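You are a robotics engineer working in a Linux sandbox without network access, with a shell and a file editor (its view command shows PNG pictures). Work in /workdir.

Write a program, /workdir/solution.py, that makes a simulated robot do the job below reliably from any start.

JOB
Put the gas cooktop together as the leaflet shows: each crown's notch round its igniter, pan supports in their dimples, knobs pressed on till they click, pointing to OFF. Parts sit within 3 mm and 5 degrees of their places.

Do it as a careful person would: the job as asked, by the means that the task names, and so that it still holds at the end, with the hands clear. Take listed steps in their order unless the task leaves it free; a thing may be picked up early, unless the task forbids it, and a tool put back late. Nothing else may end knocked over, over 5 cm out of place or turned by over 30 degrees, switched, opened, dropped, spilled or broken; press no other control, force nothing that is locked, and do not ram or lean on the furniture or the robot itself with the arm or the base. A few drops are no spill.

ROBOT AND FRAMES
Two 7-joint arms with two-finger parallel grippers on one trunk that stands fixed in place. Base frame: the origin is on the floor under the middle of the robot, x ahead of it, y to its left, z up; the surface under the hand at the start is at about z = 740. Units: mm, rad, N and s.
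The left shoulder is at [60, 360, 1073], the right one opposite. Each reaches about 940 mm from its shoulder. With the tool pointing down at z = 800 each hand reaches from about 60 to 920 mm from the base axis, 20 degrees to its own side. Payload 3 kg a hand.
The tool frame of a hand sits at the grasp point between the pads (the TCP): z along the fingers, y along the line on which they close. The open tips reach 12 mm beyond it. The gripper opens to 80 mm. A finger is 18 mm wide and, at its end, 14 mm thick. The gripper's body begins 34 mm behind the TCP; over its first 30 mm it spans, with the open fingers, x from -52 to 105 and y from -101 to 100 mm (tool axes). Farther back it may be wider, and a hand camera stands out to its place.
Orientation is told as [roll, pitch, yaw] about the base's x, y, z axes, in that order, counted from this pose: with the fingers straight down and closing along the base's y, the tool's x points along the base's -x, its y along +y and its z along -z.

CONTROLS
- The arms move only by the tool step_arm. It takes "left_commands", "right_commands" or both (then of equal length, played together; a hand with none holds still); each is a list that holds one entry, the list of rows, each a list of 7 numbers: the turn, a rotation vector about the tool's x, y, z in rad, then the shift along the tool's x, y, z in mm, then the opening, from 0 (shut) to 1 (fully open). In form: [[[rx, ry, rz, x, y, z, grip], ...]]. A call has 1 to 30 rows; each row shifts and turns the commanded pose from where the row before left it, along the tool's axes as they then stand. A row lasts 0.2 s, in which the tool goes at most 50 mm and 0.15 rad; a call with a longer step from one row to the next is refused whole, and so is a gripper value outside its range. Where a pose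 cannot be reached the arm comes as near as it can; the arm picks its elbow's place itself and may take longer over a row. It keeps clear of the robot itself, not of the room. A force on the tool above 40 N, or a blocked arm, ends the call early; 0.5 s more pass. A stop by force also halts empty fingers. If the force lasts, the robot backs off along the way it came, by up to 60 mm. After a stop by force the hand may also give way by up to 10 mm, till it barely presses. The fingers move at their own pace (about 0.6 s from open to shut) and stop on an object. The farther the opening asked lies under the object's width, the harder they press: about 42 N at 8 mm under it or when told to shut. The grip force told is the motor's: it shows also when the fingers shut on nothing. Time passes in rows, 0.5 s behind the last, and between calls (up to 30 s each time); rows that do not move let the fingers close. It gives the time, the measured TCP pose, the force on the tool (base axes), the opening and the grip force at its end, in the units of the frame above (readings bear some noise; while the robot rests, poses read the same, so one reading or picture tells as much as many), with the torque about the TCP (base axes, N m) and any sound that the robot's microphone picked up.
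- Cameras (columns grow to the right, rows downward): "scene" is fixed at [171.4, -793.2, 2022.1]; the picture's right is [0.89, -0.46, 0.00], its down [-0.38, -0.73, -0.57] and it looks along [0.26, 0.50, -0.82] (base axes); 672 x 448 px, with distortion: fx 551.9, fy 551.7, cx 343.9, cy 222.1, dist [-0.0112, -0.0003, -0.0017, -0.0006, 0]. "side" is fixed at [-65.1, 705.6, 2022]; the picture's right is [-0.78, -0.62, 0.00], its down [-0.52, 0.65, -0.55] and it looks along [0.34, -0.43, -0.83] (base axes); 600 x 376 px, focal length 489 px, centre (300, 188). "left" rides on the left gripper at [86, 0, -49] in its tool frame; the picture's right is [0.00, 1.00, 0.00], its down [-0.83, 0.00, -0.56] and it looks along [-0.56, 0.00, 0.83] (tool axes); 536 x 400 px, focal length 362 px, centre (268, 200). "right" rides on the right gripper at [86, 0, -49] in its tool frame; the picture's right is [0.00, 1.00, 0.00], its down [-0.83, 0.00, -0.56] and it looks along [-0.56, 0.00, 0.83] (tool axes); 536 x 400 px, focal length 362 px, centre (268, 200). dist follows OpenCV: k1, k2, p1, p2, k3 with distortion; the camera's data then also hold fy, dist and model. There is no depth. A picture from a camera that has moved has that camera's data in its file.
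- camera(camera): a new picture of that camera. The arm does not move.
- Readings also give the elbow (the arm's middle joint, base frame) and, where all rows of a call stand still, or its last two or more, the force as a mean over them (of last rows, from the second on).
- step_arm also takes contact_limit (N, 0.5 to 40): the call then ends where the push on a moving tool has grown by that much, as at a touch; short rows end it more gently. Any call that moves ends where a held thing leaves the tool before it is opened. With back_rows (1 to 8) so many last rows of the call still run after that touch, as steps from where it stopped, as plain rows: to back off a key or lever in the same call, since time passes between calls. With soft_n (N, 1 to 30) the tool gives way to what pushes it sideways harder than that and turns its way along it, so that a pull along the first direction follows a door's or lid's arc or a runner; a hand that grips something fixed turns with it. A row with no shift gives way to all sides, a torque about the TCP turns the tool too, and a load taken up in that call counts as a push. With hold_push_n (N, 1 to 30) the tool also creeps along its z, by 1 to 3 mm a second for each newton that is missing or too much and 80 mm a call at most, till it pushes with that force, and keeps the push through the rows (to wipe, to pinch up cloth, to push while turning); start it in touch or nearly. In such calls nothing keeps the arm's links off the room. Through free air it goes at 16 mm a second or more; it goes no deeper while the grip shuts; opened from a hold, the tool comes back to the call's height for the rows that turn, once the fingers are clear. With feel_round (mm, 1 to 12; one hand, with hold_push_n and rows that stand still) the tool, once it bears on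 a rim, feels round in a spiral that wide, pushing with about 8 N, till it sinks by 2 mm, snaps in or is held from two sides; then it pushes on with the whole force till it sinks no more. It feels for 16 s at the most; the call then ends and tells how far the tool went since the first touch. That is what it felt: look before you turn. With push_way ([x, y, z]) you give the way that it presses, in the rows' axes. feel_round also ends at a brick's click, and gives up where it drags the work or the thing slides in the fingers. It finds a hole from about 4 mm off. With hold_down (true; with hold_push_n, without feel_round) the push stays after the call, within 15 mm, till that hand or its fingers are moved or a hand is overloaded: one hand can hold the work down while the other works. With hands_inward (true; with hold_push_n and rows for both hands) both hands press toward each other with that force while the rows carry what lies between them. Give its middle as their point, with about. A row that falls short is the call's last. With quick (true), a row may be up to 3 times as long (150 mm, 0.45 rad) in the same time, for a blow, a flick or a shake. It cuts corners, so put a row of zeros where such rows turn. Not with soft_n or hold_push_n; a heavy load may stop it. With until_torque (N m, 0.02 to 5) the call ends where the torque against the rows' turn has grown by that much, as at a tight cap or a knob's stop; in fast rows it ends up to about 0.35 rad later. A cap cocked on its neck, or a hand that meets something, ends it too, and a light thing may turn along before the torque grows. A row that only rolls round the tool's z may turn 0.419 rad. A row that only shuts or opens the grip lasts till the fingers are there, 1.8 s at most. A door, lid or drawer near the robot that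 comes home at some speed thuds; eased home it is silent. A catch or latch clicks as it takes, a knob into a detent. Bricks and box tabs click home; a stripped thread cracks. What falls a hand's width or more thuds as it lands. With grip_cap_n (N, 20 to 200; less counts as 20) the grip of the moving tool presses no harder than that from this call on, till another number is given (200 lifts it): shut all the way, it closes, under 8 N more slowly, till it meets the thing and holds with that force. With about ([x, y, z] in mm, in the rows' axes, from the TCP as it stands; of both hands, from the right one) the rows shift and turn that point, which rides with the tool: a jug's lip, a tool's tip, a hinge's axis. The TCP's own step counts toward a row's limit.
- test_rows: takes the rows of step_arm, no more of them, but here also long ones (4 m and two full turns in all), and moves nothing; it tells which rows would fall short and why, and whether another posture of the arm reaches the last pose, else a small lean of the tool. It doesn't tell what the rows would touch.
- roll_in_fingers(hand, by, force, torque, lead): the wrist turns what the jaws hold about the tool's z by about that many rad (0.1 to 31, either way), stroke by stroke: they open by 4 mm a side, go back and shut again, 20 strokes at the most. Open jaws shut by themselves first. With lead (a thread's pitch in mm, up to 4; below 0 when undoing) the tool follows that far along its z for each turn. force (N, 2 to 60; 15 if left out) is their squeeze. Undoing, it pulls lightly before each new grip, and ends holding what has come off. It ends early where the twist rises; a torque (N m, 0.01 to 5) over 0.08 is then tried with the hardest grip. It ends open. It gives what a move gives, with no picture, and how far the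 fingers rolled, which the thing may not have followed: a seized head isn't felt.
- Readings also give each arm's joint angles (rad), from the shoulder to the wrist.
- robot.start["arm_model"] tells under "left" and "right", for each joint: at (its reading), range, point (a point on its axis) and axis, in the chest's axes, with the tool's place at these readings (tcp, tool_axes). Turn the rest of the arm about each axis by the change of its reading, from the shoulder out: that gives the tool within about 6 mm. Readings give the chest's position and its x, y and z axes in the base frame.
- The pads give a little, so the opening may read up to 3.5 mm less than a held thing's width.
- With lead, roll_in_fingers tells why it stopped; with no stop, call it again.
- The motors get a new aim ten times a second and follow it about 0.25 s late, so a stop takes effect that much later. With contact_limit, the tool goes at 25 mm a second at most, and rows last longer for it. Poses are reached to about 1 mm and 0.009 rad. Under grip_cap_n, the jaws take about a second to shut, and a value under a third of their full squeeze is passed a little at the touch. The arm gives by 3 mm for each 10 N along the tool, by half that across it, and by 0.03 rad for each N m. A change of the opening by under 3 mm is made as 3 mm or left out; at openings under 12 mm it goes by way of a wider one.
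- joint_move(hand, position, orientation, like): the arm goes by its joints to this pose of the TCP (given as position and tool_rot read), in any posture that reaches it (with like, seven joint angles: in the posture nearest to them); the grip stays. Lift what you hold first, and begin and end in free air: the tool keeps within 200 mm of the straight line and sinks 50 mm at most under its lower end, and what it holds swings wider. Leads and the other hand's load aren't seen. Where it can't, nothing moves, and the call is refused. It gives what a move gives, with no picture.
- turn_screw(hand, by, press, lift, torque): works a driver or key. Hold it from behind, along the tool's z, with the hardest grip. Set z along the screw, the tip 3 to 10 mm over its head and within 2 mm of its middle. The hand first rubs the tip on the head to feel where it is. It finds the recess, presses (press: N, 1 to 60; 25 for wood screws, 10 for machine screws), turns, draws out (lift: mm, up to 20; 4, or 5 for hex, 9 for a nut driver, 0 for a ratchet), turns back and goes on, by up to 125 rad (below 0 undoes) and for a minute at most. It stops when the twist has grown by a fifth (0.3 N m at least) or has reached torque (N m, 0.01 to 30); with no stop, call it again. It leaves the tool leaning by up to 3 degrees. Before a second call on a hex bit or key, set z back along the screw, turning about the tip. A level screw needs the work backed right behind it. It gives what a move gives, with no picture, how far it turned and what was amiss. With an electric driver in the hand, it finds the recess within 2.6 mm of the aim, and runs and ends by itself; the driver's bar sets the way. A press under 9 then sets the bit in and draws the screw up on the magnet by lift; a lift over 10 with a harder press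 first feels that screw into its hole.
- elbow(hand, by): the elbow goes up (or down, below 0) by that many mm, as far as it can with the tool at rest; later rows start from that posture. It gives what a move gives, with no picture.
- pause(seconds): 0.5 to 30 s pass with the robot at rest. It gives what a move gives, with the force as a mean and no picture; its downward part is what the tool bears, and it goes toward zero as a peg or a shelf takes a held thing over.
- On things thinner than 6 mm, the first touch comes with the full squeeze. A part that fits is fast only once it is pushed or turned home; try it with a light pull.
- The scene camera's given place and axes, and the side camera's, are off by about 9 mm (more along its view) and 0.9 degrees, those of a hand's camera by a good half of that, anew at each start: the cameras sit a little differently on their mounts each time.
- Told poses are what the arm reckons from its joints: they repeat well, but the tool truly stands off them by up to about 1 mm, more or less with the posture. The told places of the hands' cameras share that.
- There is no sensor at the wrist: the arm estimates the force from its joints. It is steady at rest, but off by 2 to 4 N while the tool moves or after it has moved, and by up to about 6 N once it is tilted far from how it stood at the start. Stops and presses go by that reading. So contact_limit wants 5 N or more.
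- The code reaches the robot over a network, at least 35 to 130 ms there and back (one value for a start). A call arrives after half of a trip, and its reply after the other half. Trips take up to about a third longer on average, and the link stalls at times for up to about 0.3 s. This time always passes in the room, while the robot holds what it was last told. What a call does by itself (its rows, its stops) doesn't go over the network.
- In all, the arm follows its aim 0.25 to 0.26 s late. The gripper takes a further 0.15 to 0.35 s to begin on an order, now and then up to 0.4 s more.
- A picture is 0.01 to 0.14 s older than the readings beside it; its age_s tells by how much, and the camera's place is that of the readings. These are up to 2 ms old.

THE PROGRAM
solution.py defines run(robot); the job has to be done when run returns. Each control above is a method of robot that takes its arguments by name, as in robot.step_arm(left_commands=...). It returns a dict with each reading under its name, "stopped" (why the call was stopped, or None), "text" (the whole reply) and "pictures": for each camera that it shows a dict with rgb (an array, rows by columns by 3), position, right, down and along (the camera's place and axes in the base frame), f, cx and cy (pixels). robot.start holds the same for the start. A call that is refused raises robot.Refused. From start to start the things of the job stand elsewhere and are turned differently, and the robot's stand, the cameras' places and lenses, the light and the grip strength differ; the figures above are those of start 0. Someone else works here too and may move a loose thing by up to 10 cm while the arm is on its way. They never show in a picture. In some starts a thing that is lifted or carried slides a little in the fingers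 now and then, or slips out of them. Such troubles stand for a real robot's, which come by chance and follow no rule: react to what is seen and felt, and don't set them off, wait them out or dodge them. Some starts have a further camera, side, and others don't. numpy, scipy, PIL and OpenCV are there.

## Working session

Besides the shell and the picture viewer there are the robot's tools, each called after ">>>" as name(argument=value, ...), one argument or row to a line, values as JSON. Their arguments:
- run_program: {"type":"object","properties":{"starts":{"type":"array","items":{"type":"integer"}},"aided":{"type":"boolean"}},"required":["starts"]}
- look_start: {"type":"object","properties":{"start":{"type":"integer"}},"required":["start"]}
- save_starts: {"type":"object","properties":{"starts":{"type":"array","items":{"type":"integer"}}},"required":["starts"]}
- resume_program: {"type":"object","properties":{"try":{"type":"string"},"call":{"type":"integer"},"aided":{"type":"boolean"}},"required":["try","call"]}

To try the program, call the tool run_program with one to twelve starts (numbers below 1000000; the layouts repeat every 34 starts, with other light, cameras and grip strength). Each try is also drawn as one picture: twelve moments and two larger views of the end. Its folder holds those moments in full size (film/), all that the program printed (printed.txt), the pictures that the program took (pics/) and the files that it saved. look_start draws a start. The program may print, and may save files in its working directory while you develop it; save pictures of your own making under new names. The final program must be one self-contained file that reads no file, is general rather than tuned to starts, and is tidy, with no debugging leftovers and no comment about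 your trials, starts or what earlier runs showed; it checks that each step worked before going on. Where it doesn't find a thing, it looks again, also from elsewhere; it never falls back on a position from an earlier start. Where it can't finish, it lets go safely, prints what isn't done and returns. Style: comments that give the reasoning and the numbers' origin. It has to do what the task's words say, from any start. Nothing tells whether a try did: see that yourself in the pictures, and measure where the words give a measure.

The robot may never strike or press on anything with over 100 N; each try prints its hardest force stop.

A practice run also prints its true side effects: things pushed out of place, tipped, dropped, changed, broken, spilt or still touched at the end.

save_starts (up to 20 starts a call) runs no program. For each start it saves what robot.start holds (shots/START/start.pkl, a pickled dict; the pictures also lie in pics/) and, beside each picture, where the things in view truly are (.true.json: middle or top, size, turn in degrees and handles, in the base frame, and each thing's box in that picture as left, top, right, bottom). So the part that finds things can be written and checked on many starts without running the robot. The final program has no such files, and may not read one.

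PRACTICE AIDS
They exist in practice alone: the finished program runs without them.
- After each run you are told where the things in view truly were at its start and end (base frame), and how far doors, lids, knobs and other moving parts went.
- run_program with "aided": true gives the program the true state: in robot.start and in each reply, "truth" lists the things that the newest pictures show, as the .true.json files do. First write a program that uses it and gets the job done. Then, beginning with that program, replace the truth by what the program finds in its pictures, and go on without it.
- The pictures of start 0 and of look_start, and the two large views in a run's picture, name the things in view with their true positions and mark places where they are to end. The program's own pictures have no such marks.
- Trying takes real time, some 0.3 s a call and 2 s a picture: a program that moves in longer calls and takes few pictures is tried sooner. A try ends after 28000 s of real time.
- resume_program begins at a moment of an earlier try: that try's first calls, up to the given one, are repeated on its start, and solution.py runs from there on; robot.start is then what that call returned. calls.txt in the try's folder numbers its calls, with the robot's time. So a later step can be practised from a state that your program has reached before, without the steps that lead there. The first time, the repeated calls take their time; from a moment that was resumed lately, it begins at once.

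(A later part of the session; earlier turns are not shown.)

>>> run_program(
  starts=[396,397,398,399,400,401,402,403,404,405,406,407],
)

```text
start 396: the program ran to its end; ended at 550 s after 372 calls; force stops 0; side effects: none; picture: runs/054_start396/film.png
truly, at the start (base frame, mm): large burner crown middle [596.0, 229.0, 751.0], turned -131.0 degrees; large burner cap middle [721.0, 308.0, 746.0], turned 153.0 degrees; pan support middle [420.0, 302.0, 762.0], turned -96.0 degrees; spindle seal middle [823.0, -382.0, 744.0], turned -177.0 degrees; small burner crown middle [707.0, -302.0, 751.0], turned -171.0 degrees; small burner cap middle [806.0, -505.0, 746.0], turned -176.0 degrees; pan support middle [433.0, -443.0, 762.0], turned -92.0 degrees; spindle seal middle [905.0, -408.0, 744.0], turned -153.0 degrees; cooktop knob middle [752.0, -368.0, 753.0], turned 97.0 degrees; cooktop knob middle [616.0, -543.0, 753.0], turned -133.0 degrees; leaflet middle [863.0, -24.0, 873.0], turned -97.0 degrees
truly, at the end (base frame, mm): large burner crown middle [506.0, 60.0, 804.0], turned -90.0 degrees; large burner cap middle [505.0, 60.0, 816.0], turned 113.0 degrees; pan support middle [506.0, 60.0, 812.0], turned -90.0 degrees; small burner crown middle [506.0, -135.0, 804.0], turned -89.0 degrees; small burner cap middle [506.0, -135.0, 816.0], turned -116.0 degrees; pan support middle [505.0, -135.0, 812.0], turned -90.0 degrees; cooktop knob middle [450.0, -278.0, 805.0], turned -91.0 degrees; cooktop knob middle [560.0, -278.0, 805.0], turned -90.0 degrees
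small cap: the right arm was stopped: stopped in row 8 (right hand): the held thing left the tool; the commanded pose is now the measured one
small cap: the small cap doesn't go in
The cooktop is put together.

start 397: the program ran to its end; ended at 524 s after 350 calls; force stops 0; side effects: none; picture: runs/054_start397/film.png
truly, at the start (base frame, mm): large burner crown middle [619.0, 271.0, 751.0], turned -95.0 degrees; large burner cap middle [573.0, 429.0, 746.0], turned -135.0 degrees; pan support middle [403.0, 359.0, 762.0], turned 87.0 degrees; spindle seal middle [664.0, -289.0, 744.0], turned 94.0 degrees; small burner crown middle [685.0, -361.0, 751.0], turned 161.0 degrees; small burner cap middle [700.0, -444.0, 746.0], turned -87.0 degrees; pan support middle [400.0, -432.0, 762.0], turned -160.0 degrees; spindle seal middle [776.0, -398.0, 744.0], turned 15.0 degrees; cooktop knob middle [833.0, -323.0, 753.0], turned 143.0 degrees; cooktop knob middle [787.0, -474.0, 753.0], turned -87.0 degrees; leaflet middle [758.0, -16.0, 873.0], turned -102.0 degrees
truly, at the end (base frame, mm): large burner crown middle [455.0, 110.0, 804.0], turned -90.0 degrees; large burner cap middle [454.0, 110.0, 816.0], turned -133.0 degrees; pan support middle [454.0, 110.0, 812.0], turned 90.0 degrees; spindle seal middle [400.0, -229.0, 794.0], turned 94.0 degrees; small burner crown middle [455.0, -85.0, 804.0], turned -90.0 degrees; small burner cap middle [455.0, -85.0, 816.0], turned -47.0 degrees; pan support middle [455.0, -84.0, 812.0], turned -90.0 degrees; spindle seal middle [510.0, -228.0, 794.0], turned 135.0 degrees; cooktop knob middle [400.0, -228.0, 805.0], turned -91.0 degrees; cooktop knob middle [510.0, -228.0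, 805.0], turned -90.0 degrees
large cap: the large cap doesn't show where it was
The cooktop is put together.

start 398: the program ran to its end; ended at 472 s after 316 calls; force stops 0; side effects: none; picture: runs/054_start398/film.png
truly, at the start (base frame, mm): large burner crown middle [791.0, 347.0, 751.0], turned 2.0 degrees; large burner cap middle [686.0, 430.0, 746.0], turned -76.0 degrees; pan support middle [508.0, 524.0, 762.0], turned -105.0 degrees; spindle seal middle [804.0, -341.0, 744.0], turned -1.0 degrees; small burner crown middle [709.0, -299.0, 751.0], turned -92.0 degrees; small burner cap middle [729.0, -411.0, 746.0], turned 121.0 degrees; pan support middle [524.0, -411.0, 762.0], turned -27.0 degrees; spindle seal middle [810.0, -155.0, 744.0], turned 41.0 degrees; cooktop knob middle [839.0, -254.0, 753.0], turned -57.0 degrees; cooktop knob middle [894.0, -485.0, 753.0], turned -17.0 degrees
truly, at the end (base frame, mm): large burner crown middle [606.0, 160.0, 804.0], turned -90.0 degrees; large burner cap middle [605.0, 160.0, 816.0], turned -116.0 degrees; pan support middle [605.0, 160.0, 812.0], turned -90.0 degrees; spindle seal middle [660.0, -178.0, 794.0], turned 99.0 degrees; small burner crown middle [605.0, -35.0, 804.0], turned -90.0 degrees; small burner cap middle [605.0, -35.0, 816.0], turned 161.0 degrees; pan support middle [604.0, -34.0, 812.0], turned -90.0 degrees; spindle seal middle [550.0, -178.0, 794.0], turned 102.0 degrees; cooktop knob middle [660.0, -178.0, 805.0], turned -91.0 degrees; cooktop knob middle [550.0, -178.0, 805.0], turned -90.0 degrees
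The cooktop is put together.

start 399: the program ran to its end; ended at 474 s after 337 calls; force stops 0; side effects: none; picture: runs/054_start399/film.png
truly, at the start (base frame, mm): large burner crown middle [550.0, 446.0, 751.0], turned -169.0 degrees; large burner cap middle [771.0, 507.0, 746.0], turned -136.0 degrees; pan support middle [362.0, 451.0, 762.0], turned -75.0 degrees; spindle seal middle [827.0, -153.0, 744.0], turned 32.0 degrees; small burner crown middle [898.0, -229.0, 751.0], turned 38.0 degrees; small burner cap middle [575.0, -393.0, 746.0], turned 173.0 degrees; pan support middle [363.0, -385.0, 762.0], turned 73.0 degrees; spindle seal middle [733.0, -452.0, 744.0], turned -87.0 degrees; cooktop knob middle [637.0, -255.0, 753.0], turned -33.0 degrees; cooktop knob middle [646.0, -132.0, 753.0], turned 115.0 degrees; leaflet middle [797.0, 142.0, 873.0], turned -91.0 degrees
truly, at the end (base frame, mm): large burner crown middle [456.0, 210.0, 804.0], turned -90.0 degrees; large burner cap middle [456.0, 211.0, 816.0], turned -157.0 degrees; pan support middle [455.0, 210.0, 812.0], turned -90.0 degrees; spindle seal middle [400.0, -128.0, 794.0], turned 9.0 degrees; small burner crown middle [456.0, 15.0, 804.0], turned -90.0 degrees; small burner cap middle [455.0, 15.0, 816.0], turned -147.0 degrees; pan support middle [456.0, 15.0, 812.0], turned 90.0 degrees; spindle seal middle [510.0, -128.0, 794.0], turned 12.0 degrees; cooktop knob middle [510.0, -128.0, 805.0], turned -90.0 degrees; cooktop knob middle [400.0, -128.0, 805.0], turned -91.0 degrees
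large crown: the large crown doesn't show where it was
near knob: the knob doesn't show where it was
The cooktop is put together.

start 400: the program ran to its end; ended at 586 s after 410 calls; force stops 0; side effects: none; picture: runs/054_start400/film.png
truly, at the start (base frame, mm): large burner crown middle [624.0, 432.0, 751.0], turned -23.0 degrees; large burner cap middle [747.0, 580.0, 746.0], turned 80.0 degrees; pan support middle [436.0, 540.0, 762.0], turned -22.0 degrees; spindle seal middle [688.0, -114.0, 744.0], turned -125.0 degrees; small burner crown middle [597.0, -232.0, 751.0], turned 178.0 degrees; small burner cap middle [597.0, -314.0, 746.0], turned 26.0 degrees; pan support middle [413.0, -353.0, 762.0], turned -113.0 degrees; spindle seal middle [845.0, -109.0, 744.0], turned -85.0 degrees; cooktop knob middle [859.0, -256.0, 753.0], turned -16.0 degrees; cooktop knob middle [773.0, -369.0, 753.0], turned 90.0 degrees; leaflet middle [826.0, 165.0, 873.0], turned -92.0 degrees
truly, at the end (base frame, mm): large burner crown middle [505.0, 260.0, 804.0], turned -91.0 degrees; large burner cap middle [504.0, 260.0, 816.0], turned 39.0 degrees; pan support middle [506.0, 260.0, 812.0], turned -90.0 degrees; small burner crown middle [506.0, 65.0, 804.0], turned -90.0 degrees; small burner cap middle [505.0, 65.0, 816.0], turned 66.0 degrees; pan support middle [505.0, 65.0, 812.0], turned 180.0 degrees; cooktop knob middle [450.0, -78.0, 805.0], turned -91.0 degrees; cooktop knob middle [560.0, -78.0, 805.0], turned -91.0 degrees
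pan support over the large burner: the pan support doesn't show where it was
pan support over the large burner: the left arm was stopped: stopped in row 4 (left hand): the held thing left the tool; the commanded pose is now the measured one
near seal: the right arm was stopped: stopped in row 8 (right hand): the held thing left the tool; the commanded pose is now the measured one
The cooktop is put together.

start 401: the program ran to its end; ended at 448 s after 303 calls; force stops 0; side effects: none; picture: runs/054_start401/film.png
truly, at the start (base frame, mm): large burner crown middle [534.0, 289.0, 751.0], turned -121.0 degrees; large burner cap middle [668.0, 415.0, 746.0], turned -178.0 degrees; pan support middle [370.0, 429.0, 762.0], turned 5.0 degrees; spindle seal middle [714.0, -454.0, 744.0], turned 127.0 degrees; small burner crown middle [691.0, -253.0, 751.0], turned 88.0 degrees; small burner cap middle [693.0, -571.0, 746.0], turned 139.0 degrees; pan support middle [447.0, -545.0, 762.0], turned 84.0 degrees; spindle seal middle [652.0, -126.0, 744.0], turned 51.0 degrees; cooktop knob middle [730.0, -327.0, 753.0], turned 86.0 degrees; cooktop knob middle [507.0, -400.0, 753.0], turned -156.0 degrees; leaflet middle [809.0, 22.0, 873.0], turned -93.0 degrees
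truly, at the end (base frame, mm): large burner crown middle [455.0, 111.0, 804.0], turned -89.0 degrees; large burner cap middle [455.0, 110.0, 816.0], turned 142.0 degrees; pan support middle [455.0, 110.0, 812.0], turned 0.0 degrees; spindle seal middle [510.0, -228.0, 794.0], turned -134.0 degrees; small burner crown middle [455.0, -85.0, 804.0], turned -90.0 degrees; small burner cap middle [455.0, -85.0, 816.0], turned -162.0 degrees; pan support middle [456.0, -84.0, 812.0], turned 90.0 degrees; spindle seal middle [400.0, -228.0, 794.0], turned 112.0 degrees; cooktop knob middle [400.0, -228.0, 805.0], turned -91.0 degrees; cooktop knob middle [510.0, -228.0, 805.0], turned -90.0 degrees
The cooktop is put together.

start 402: the program ran to its end; ended at 632 s after 426 calls; force stops 0; side effects: none; picture: runs/054_start402/film.png
truly, at the start (base frame, mm): large burner crown middle [557.0, 397.0, 751.0], turned 163.0 degrees; large burner cap middle [669.0, 551.0, 746.0], turned 159.0 degrees; pan support middle [388.0, 513.0, 762.0], turned -7.0 degrees; spindle seal middle [617.0, -242.0, 744.0], turned 74.0 degrees; small burner crown middle [522.0, -227.0, 751.0], turned -93.0 degrees; small burner cap middle [746.0, -273.0, 746.0], turned -134.0 degrees; pan support middle [421.0, -411.0, 762.0], turned -94.0 degrees; spindle seal middle [635.0, -315.0, 744.0], turned 138.0 degrees; cooktop knob middle [873.0, -303.0, 753.0], turned -32.0 degrees; cooktop knob middle [590.0, -437.0, 753.0], turned 89.0 degrees; leaflet middle [725.0, 103.0, 873.0], turned -90.0 degrees
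truly, at the end (base frame, mm): large burner crown middle [455.0, 210.0, 804.0], turned -91.0 degrees; large burner cap middle [455.0, 210.0, 816.0], turned 119.0 degrees; pan support middle [455.0, 209.0, 812.0], turned 0.0 degrees; spindle seal middle [400.0, -128.0, 794.0], turned 53.0 degrees; small burner crown middle [456.0, 14.0, 804.0], turned -90.0 degrees; small burner cap middle [455.0, 15.0, 816.0], turned -94.0 degrees; pan support middle [455.0, 15.0, 812.0], turned -90.0 degrees; spindle seal middle [510.0, -127.0, 794.0], turned -143.0 degrees; cooktop knob middle [400.0, -128.0, 805.0], turned -91.0 degrees; cooktop knob middle [510.0, -128.0, 805.0], turned -92.0 degrees
large crown: the left arm was stopped: stopped in row 7 (left hand): the held thing left the tool; the commanded pose is now the measured one
small crown: the right arm was stopped: stopped in row 13 (right hand): the held thing left the tool; the commanded pose is now the measured one
small crown: the right arm was stopped: stopped in row 4 (right hand): the held thing left the tool; the commanded pose is now the measured one
small crown: the right arm was stopped: stopped in row 10 (right hand): the held thing left the tool; the commanded pose is now the measured one
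far knob: the knob doesn't sit right
The cooktop is put together.

start 403: the program ran to its end; ended at 641 s after 446 calls; force stops 0; side effects: none; picture: runs/054_start403/film.png
truly, at the start (base frame, mm): large burner crown middle [724.0, 433.0, 751.0], turned -48.0 degrees; large burner cap middle [890.0, 578.0, 746.0], turned 117.0 degrees; pan support middle [510.0, 485.0, 762.0], turned 129.0 degrees; spindle seal middle [760.0, -223.0, 744.0], turned 57.0 degrees; small burner crown middle [842.0, -227.0, 751.0], turned -146.0 degrees; small burner cap middle [837.0, -388.0, 746.0], turned -36.0 degrees; pan support middle [527.0, -413.0, 762.0], turned 3.0 degrees; spindle seal middle [930.0, -217.0, 744.0], turned -71.0 degrees; cooktop knob middle [843.0, -302.0, 753.0], turned 10.0 degrees; cooktop knob middle [676.0, -286.0, 753.0], turned 135.0 degrees
truly, at the end (base frame, mm): large burner crown middle [605.0, 210.0, 804.0], turned -90.0 degrees; large burner cap middle [605.0, 210.0, 816.0], turned -124.0 degrees; pan support middle [605.0, 210.0, 812.0], turned 90.0 degrees; spindle seal middle [660.0, -128.0, 794.0], turned 57.0 degrees; small burner crown middle [605.0, 15.0, 804.0], turned -90.0 degrees; small burner cap middle [605.0, 15.0, 816.0], turned -36.0 degrees; pan support middle [606.0, 14.0, 812.0], turned 90.0 degrees; spindle seal middle [550.0, -128.0, 794.0], turned 49.0 degrees; cooktop knob middle [550.0, -128.0, 805.0], turned -90.0 degrees; cooktop knob middle [660.0, -128.0, 805.0], turned -90.0 degrees
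pan support over the large burner: the left arm was stopped: stopped in row 4 (left hand): the held thing left the tool; the commanded pose is now the measured one
pan support over the large burner: the pan support doesn't show where it was
pan support over the small burner: the right arm was stopped: stopped in row 4 (right hand): the held thing left the tool; the commanded pose is now the measured one
near knob: the right arm was stopped: stopped in row 6 (right hand): the held thing left the tool; the commanded pose is now the measured one
The cooktop is put together.

start 404: the program ran to its end; ended at 564 s after 370 calls; force stops 0; side effects: none; picture: runs/054_start404/film.png
truly, at the start (base frame, mm): large burner crown middle [713.0, 375.0, 751.0], turned 165.0 degrees; large burner cap middle [560.0, 443.0, 746.0], turned 20.0 degrees; pan support middle [353.0, 539.0, 762.0], turned -15.0 degrees; spindle seal middle [473.0, -254.0, 744.0], turned -43.0 degrees; small burner crown middle [633.0, -469.0, 751.0], turned -82.0 degrees; small burner cap middle [823.0, -323.0, 746.0], turned -65.0 degrees; pan support middle [464.0, -404.0, 762.0], turned -167.0 degrees; spindle seal middle [641.0, -196.0, 744.0], turned -8.0 degrees; cooktop knob middle [570.0, -226.0, 753.0], turned 178.0 degrees; cooktop knob middle [663.0, -281.0, 753.0], turned 103.0 degrees; leaflet middle [739.0, 49.0, 873.0], turned -94.0 degrees
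truly, at the end (base frame, mm): large burner crown middle [455.0, 210.0, 804.0], turned -90.0 degrees; large burner cap middle [455.0, 211.0, 816.0], turned 40.0 degrees; pan support middle [455.0, 210.0, 812.0], turned -90.0 degrees; spindle seal middle [510.0, -127.0, 794.0], turned -43.0 degrees; small burner crown middle [456.0, 15.0, 804.0], turned -90.0 degrees; small burner cap middle [455.0, 15.0, 816.0], turned -18.0 degrees; pan support middle [455.0, 15.0, 812.0], turned 1.0 degrees; spindle seal middle [400.0, -128.0, 794.0], turned -67.0 degrees; cooktop knob middle [400.0, -128.0, 805.0], turned -90.0 degrees; cooktop knob middle [510.0, -128.0, 805.0], turned -91.0 degrees
small cap: the right arm was stopped: stopped in row 8 (right hand): the held thing left the tool; the commanded pose is now the measured one
The cooktop is put together.

start 405: the program ran to its end; ended at 567 s after 395 calls; force stops 0; side effects: none; picture: runs/054_start405/film.png
truly, at the start (base frame, mm): large burner crown middle [562.0, 381.0, 751.0], turned -63.0 degrees; large burner cap middle [539.0, 580.0, 746.0], turned -21.0 degrees; pan support middle [376.0, 483.0, 762.0], turned -96.0 degrees; spindle seal middle [732.0, -224.0, 744.0], turned -44.0 degrees; small burner crown middle [626.0, -251.0, 751.0], turned -156.0 degrees; small burner cap middle [528.0, -433.0, 746.0], turned 80.0 degrees; pan support middle [361.0, -361.0, 762.0], turned -100.0 degrees; spindle seal middle [759.0, -377.0, 744.0], turned -76.0 degrees; cooktop knob middle [734.0, -457.0, 753.0], turned 129.0 degrees; cooktop knob middle [513.0, -317.0, 753.0], turned -47.0 degrees; leaflet middle [783.0, 105.0, 873.0], turned -78.0 degrees
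truly, at the end (base frame, mm): large burner crown middle [456.0, 211.0, 804.0], turned -90.0 degrees; large burner cap middle [455.0, 211.0, 816.0], turned -61.0 degrees; pan support middle [455.0, 210.0, 812.0], turned 0.0 degrees; spindle seal middle [400.0, -128.0, 794.0], turned 54.0 degrees; small burner crown middle [455.0, 15.0, 804.0], turned -90.0 degrees; small burner cap middle [455.0, 14.0, 816.0], turned 141.0 degrees; pan support middle [455.0, 15.0, 812.0], turned 0.0 degrees; spindle seal middle [511.0, -128.0, 794.0], turned 25.0 degrees; cooktop knob middle [510.0, -128.0, 805.0], turned -90.0 degrees; cooktop knob middle [400.0, -128.0, 805.0], turned -90.0 degrees
small cap: the right arm was stopped: stopped in row 4 (right hand): the held thing left the tool; the commanded pose is now the measured one
pan support over the large burner: the left arm was stopped: stopped in row 10 (left hand): the held thing left the tool; the commanded pose is now the measured one
near seal: the right arm was stopped: stopped in row 7 (right hand): the held thing left the tool; the commanded pose is now the measured one
The cooktop is put together.

start 406: the program ran to its end; ended at 408 s after 296 calls; force stops 0; side effects: none; picture: runs/054_start406/film.png
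truly, at the start (base frame, mm): large burner crown middle [740.0, 441.0, 751.0], turned -62.0 degrees; large burner cap middle [692.0, 554.0, 746.0], turned -65.0 degrees; pan support middle [457.0, 571.0, 762.0], turned 121.0 degrees; spindle seal middle [635.0, -260.0, 744.0], turned -19.0 degrees; small burner crown middle [584.0, -190.0, 751.0], turned 149.0 degrees; small burner cap middle [786.0, -223.0, 746.0], turned 88.0 degrees; pan support middle [424.0, -291.0, 762.0], turned -96.0 degrees; spindle seal middle [564.0, -404.0, 744.0], turned 93.0 degrees; cooktop knob middle [719.0, -445.0, 753.0], turned 25.0 degrees; cooktop knob middle [626.0, -317.0, 753.0], turned -79.0 degrees; leaflet middle [802.0, 139.0, 873.0], turned -100.0 degrees
truly, at the end (base frame, mm): large burner crown middle [505.0, 260.0, 804.0], turned -90.0 degrees; large burner cap middle [505.0, 260.0, 816.0], turned -105.0 degrees; pan support middle [505.0, 260.0, 812.0], turned 180.0 degrees; spindle seal middle [450.0, -78.0, 794.0], turned -19.0 degrees; small burner crown middle [506.0, 65.0, 804.0], turned -89.0 degrees; small burner cap middle [505.0, 65.0, 816.0], turned 128.0 degrees; pan support middle [505.0, 66.0, 812.0], turned -90.0 degrees; spindle seal middle [560.0, -77.0, 794.0], turned -167.0 degrees; cooktop knob middle [450.0, -78.0, 805.0], turned -91.0 degrees; cooktop knob middle [560.0, -78.0, 805.0], turned -89.0 degrees
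The cooktop is put together.

start 407: the program ran to its end; ended at 460 s after 312 calls; force stops 1, the hardest at 46 N; side effects: none; picture: runs/054_start407/film.png
truly, at the start (base frame, mm): large burner crown middle [586.0, 374.0, 751.0], turned -40.0 degrees; large burner cap middle [512.0, 512.0, 746.0], turned 88.0 degrees; pan support middle [310.0, 467.0, 762.0], turned -151.0 degrees; spindle seal middle [631.0, -540.0, 744.0], turned 25.0 degrees; small burner crown middle [611.0, -403.0, 751.0], turned -55.0 degrees; small burner cap middle [689.0, -325.0, 746.0], turned -89.0 degrees; pan support middle [434.0, -476.0, 762.0], turned -63.0 degrees; spindle seal middle [614.0, -318.0, 744.0], turned 86.0 degrees; cooktop knob middle [859.0, -258.0, 753.0], turned 55.0 degrees; cooktop knob middle [714.0, -471.0, 753.0], turned 107.0 degrees; leaflet middle [694.0, -29.0, 873.0], turned -94.0 degrees
truly, at the end (base frame, mm): large burner crown middle [406.0, 160.0, 804.0], turned -89.0 degrees; large burner cap middle [405.0, 161.0, 816.0], turned 28.0 degrees; pan support middle [405.0, -36.0, 812.0], turned 180.0 degrees; spindle seal middle [460.0, -178.0, 794.0], turned 126.0 degrees; small burner crown middle [406.0, -35.0, 804.0], turned -90.0 degrees; small burner cap middle [405.0, -36.0, 816.0], turned -109.0 degrees; pan support middle [405.0, 160.0, 812.0], turned 90.0 degrees; spindle seal middle [350.0, -178.0, 794.0], turned 87.0 degrees; cooktop knob middle [350.0, -178.0, 805.0], turned -90.0 degrees; cooktop knob middle [460.0, -178.0, 805.0], turned -90.0 degrees
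The cooktop is put together.
```

```bash
cd /workdir; cat dev/last.py; python dev/last.py 054_start396 -24 0 v/m1.png; python dev/last.py 054_start400 -30 0 v/m2.png; grep -n -i "above 40\|force" runs/054_start407/calls.txt | cut -c1-260 | head -20; ls runs/054_start407
```

```text
import sys,glob,cv2,numpy as np
run,a,b=sys.argv[1],int(sys.argv[2]),int(sys.argv[3])
fs=sorted(glob.glob(f'/workdir/runs/{run}/pics/*.png'),key=lambda f:int(f.split('/')[-1].split('_')[0]))
fs=[f for f in fs if 'left' in f or 'right' in f][a:b or None]
ims=[]
for f in fs:
    im=cv2.imread(f)[::-1,::-1]; im=(255*(im/255)**.7).astype(np.uint8); im=cv2.resize(im,(268,200),interpolation=cv2.INTER_AREA)
    cv2.putText(im,run[-3:]+' '+f.split('/')[-1][:-4],(3,195),0,.45,(0,255,255),1); ims.append(im)
while len(ims)%6: ims.append(ims[0]*0)
cv2.imwrite(sys.argv[4],np.vstack([np.hstack(ims[i:i+6]) for i in range(0,len(ims),6)]))
calls.txt
film
film.png
pics
printed.txt
solution.py
```

View /workdir/v/m1.png

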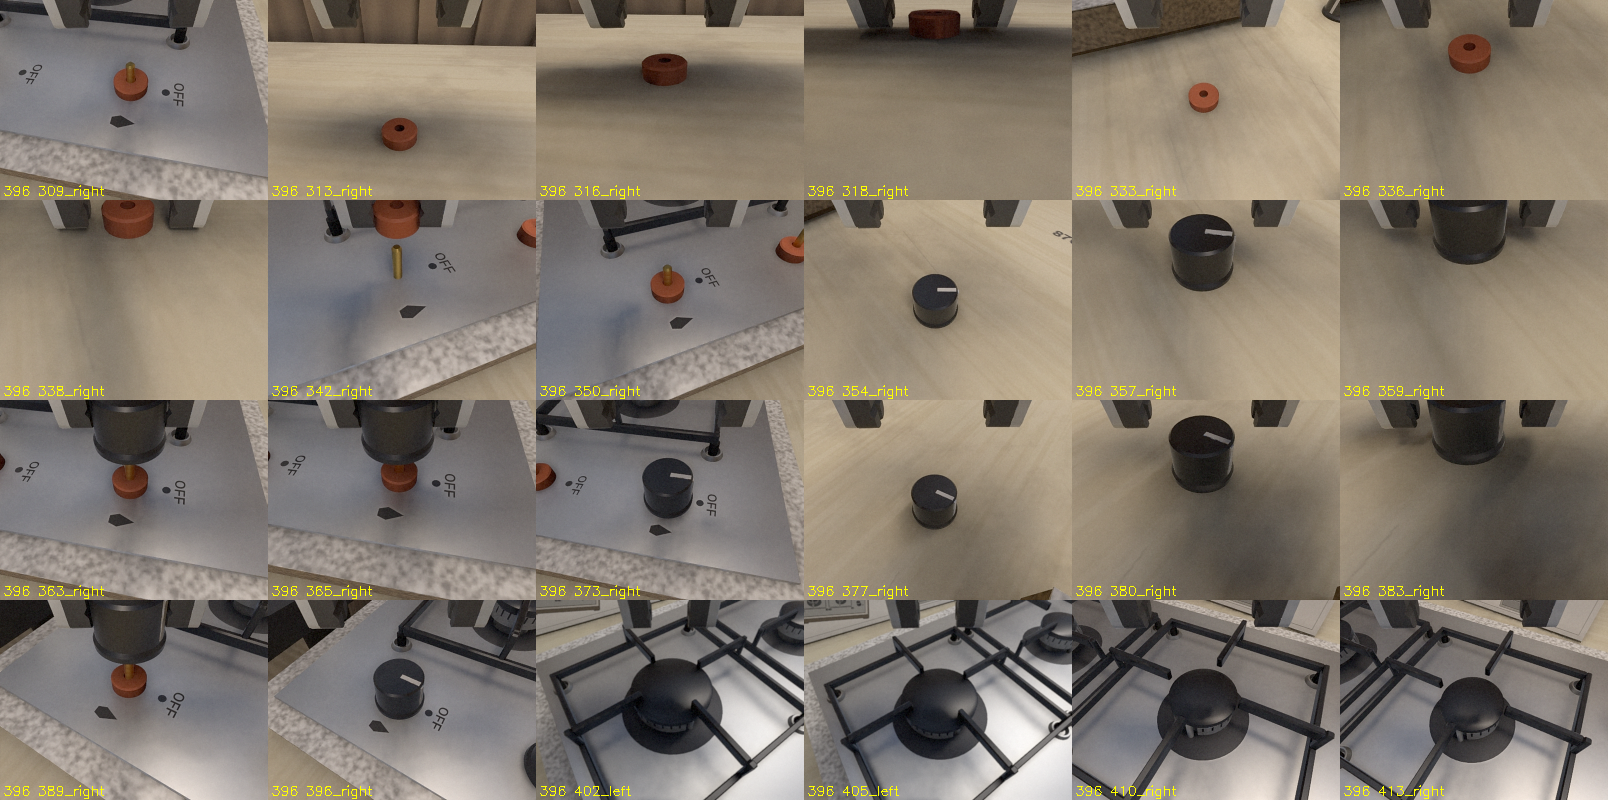

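View /workdir/v/m2.png

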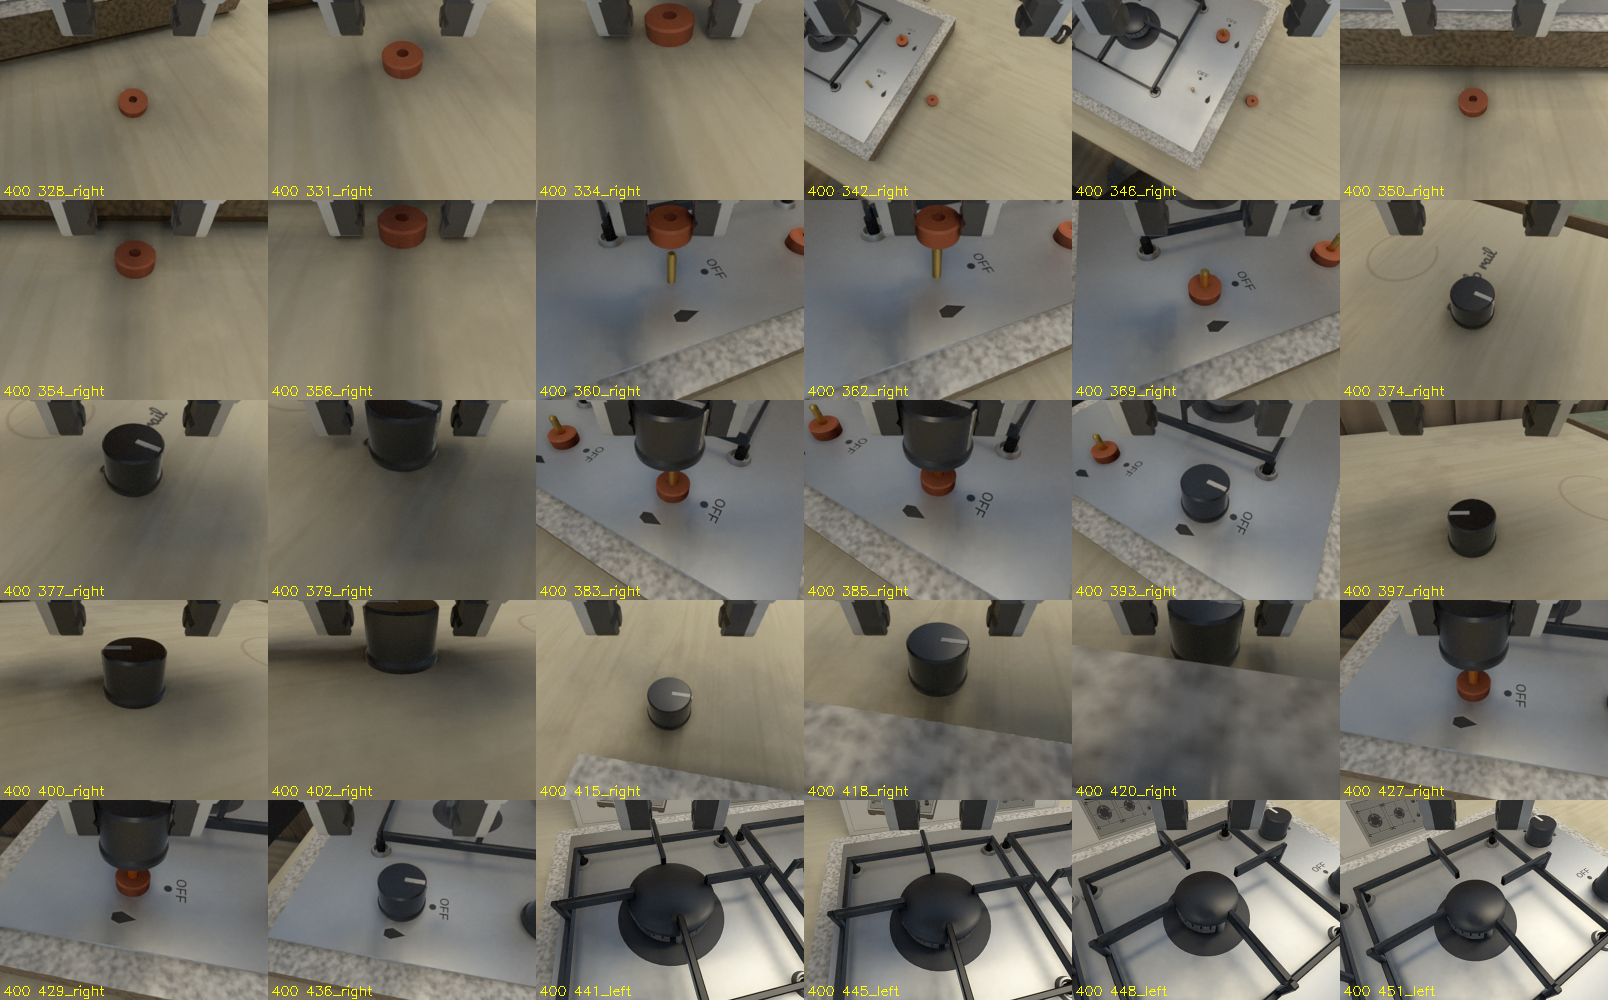

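```bash
cd /workdir && head -5 runs/054_start407/calls.txt | cut -c1-250; grep -n -i "stop" runs/054_start407/calls.txt | cut -c1-220 | head -30; tail -40 runs/054_start407/calls.txt | cut -c1-160
```

```text
1 1.2 s step_arm
2 2.3 s step_arm
3 5.1 s step_arm
4 7.1 s step_arm
5 7.3 s camera
273 409.0 s step_arm
274 409.9 s step_arm
275 410.0 s camera
276 411.3 s step_arm
277 414.3 s step_arm
278 414.3 s camera
279 416.3 s step_arm
280 416.4 s camera
281 418.1 s step_arm
282 418.2 s test_rows
283 424.6 s step_arm
284 424.6 s camera
285 425.8 s step_arm
286 429.2 s step_arm
287 430.6 s step_arm
288 432.7 s step_arm
289 433.6 s step_arm
290 435.4 s step_arm
291 435.5 s camera
292 435.6 s test_rows
293 440.6 s step_arm
294 440.7 s test_rows
295 443.4 s step_arm
296 443.5 s camera
297 443.6 s test_rows
298 444.8 s step_arm
299 444.8 s camera
300 445.0 s test_rows
301 447.7 s step_arm
302 447.8 s test_rows
303 451.6 s step_arm
304 451.6 s camera
305 453.2 s elbow
306 453.4 s test_rows
307 454.6 s step_arm
308 454.7 s camera
309 454.8 s test_rows
310 458.6 s step_arm
311 458.6 s test_rows
312 459.8 s step_arm
```

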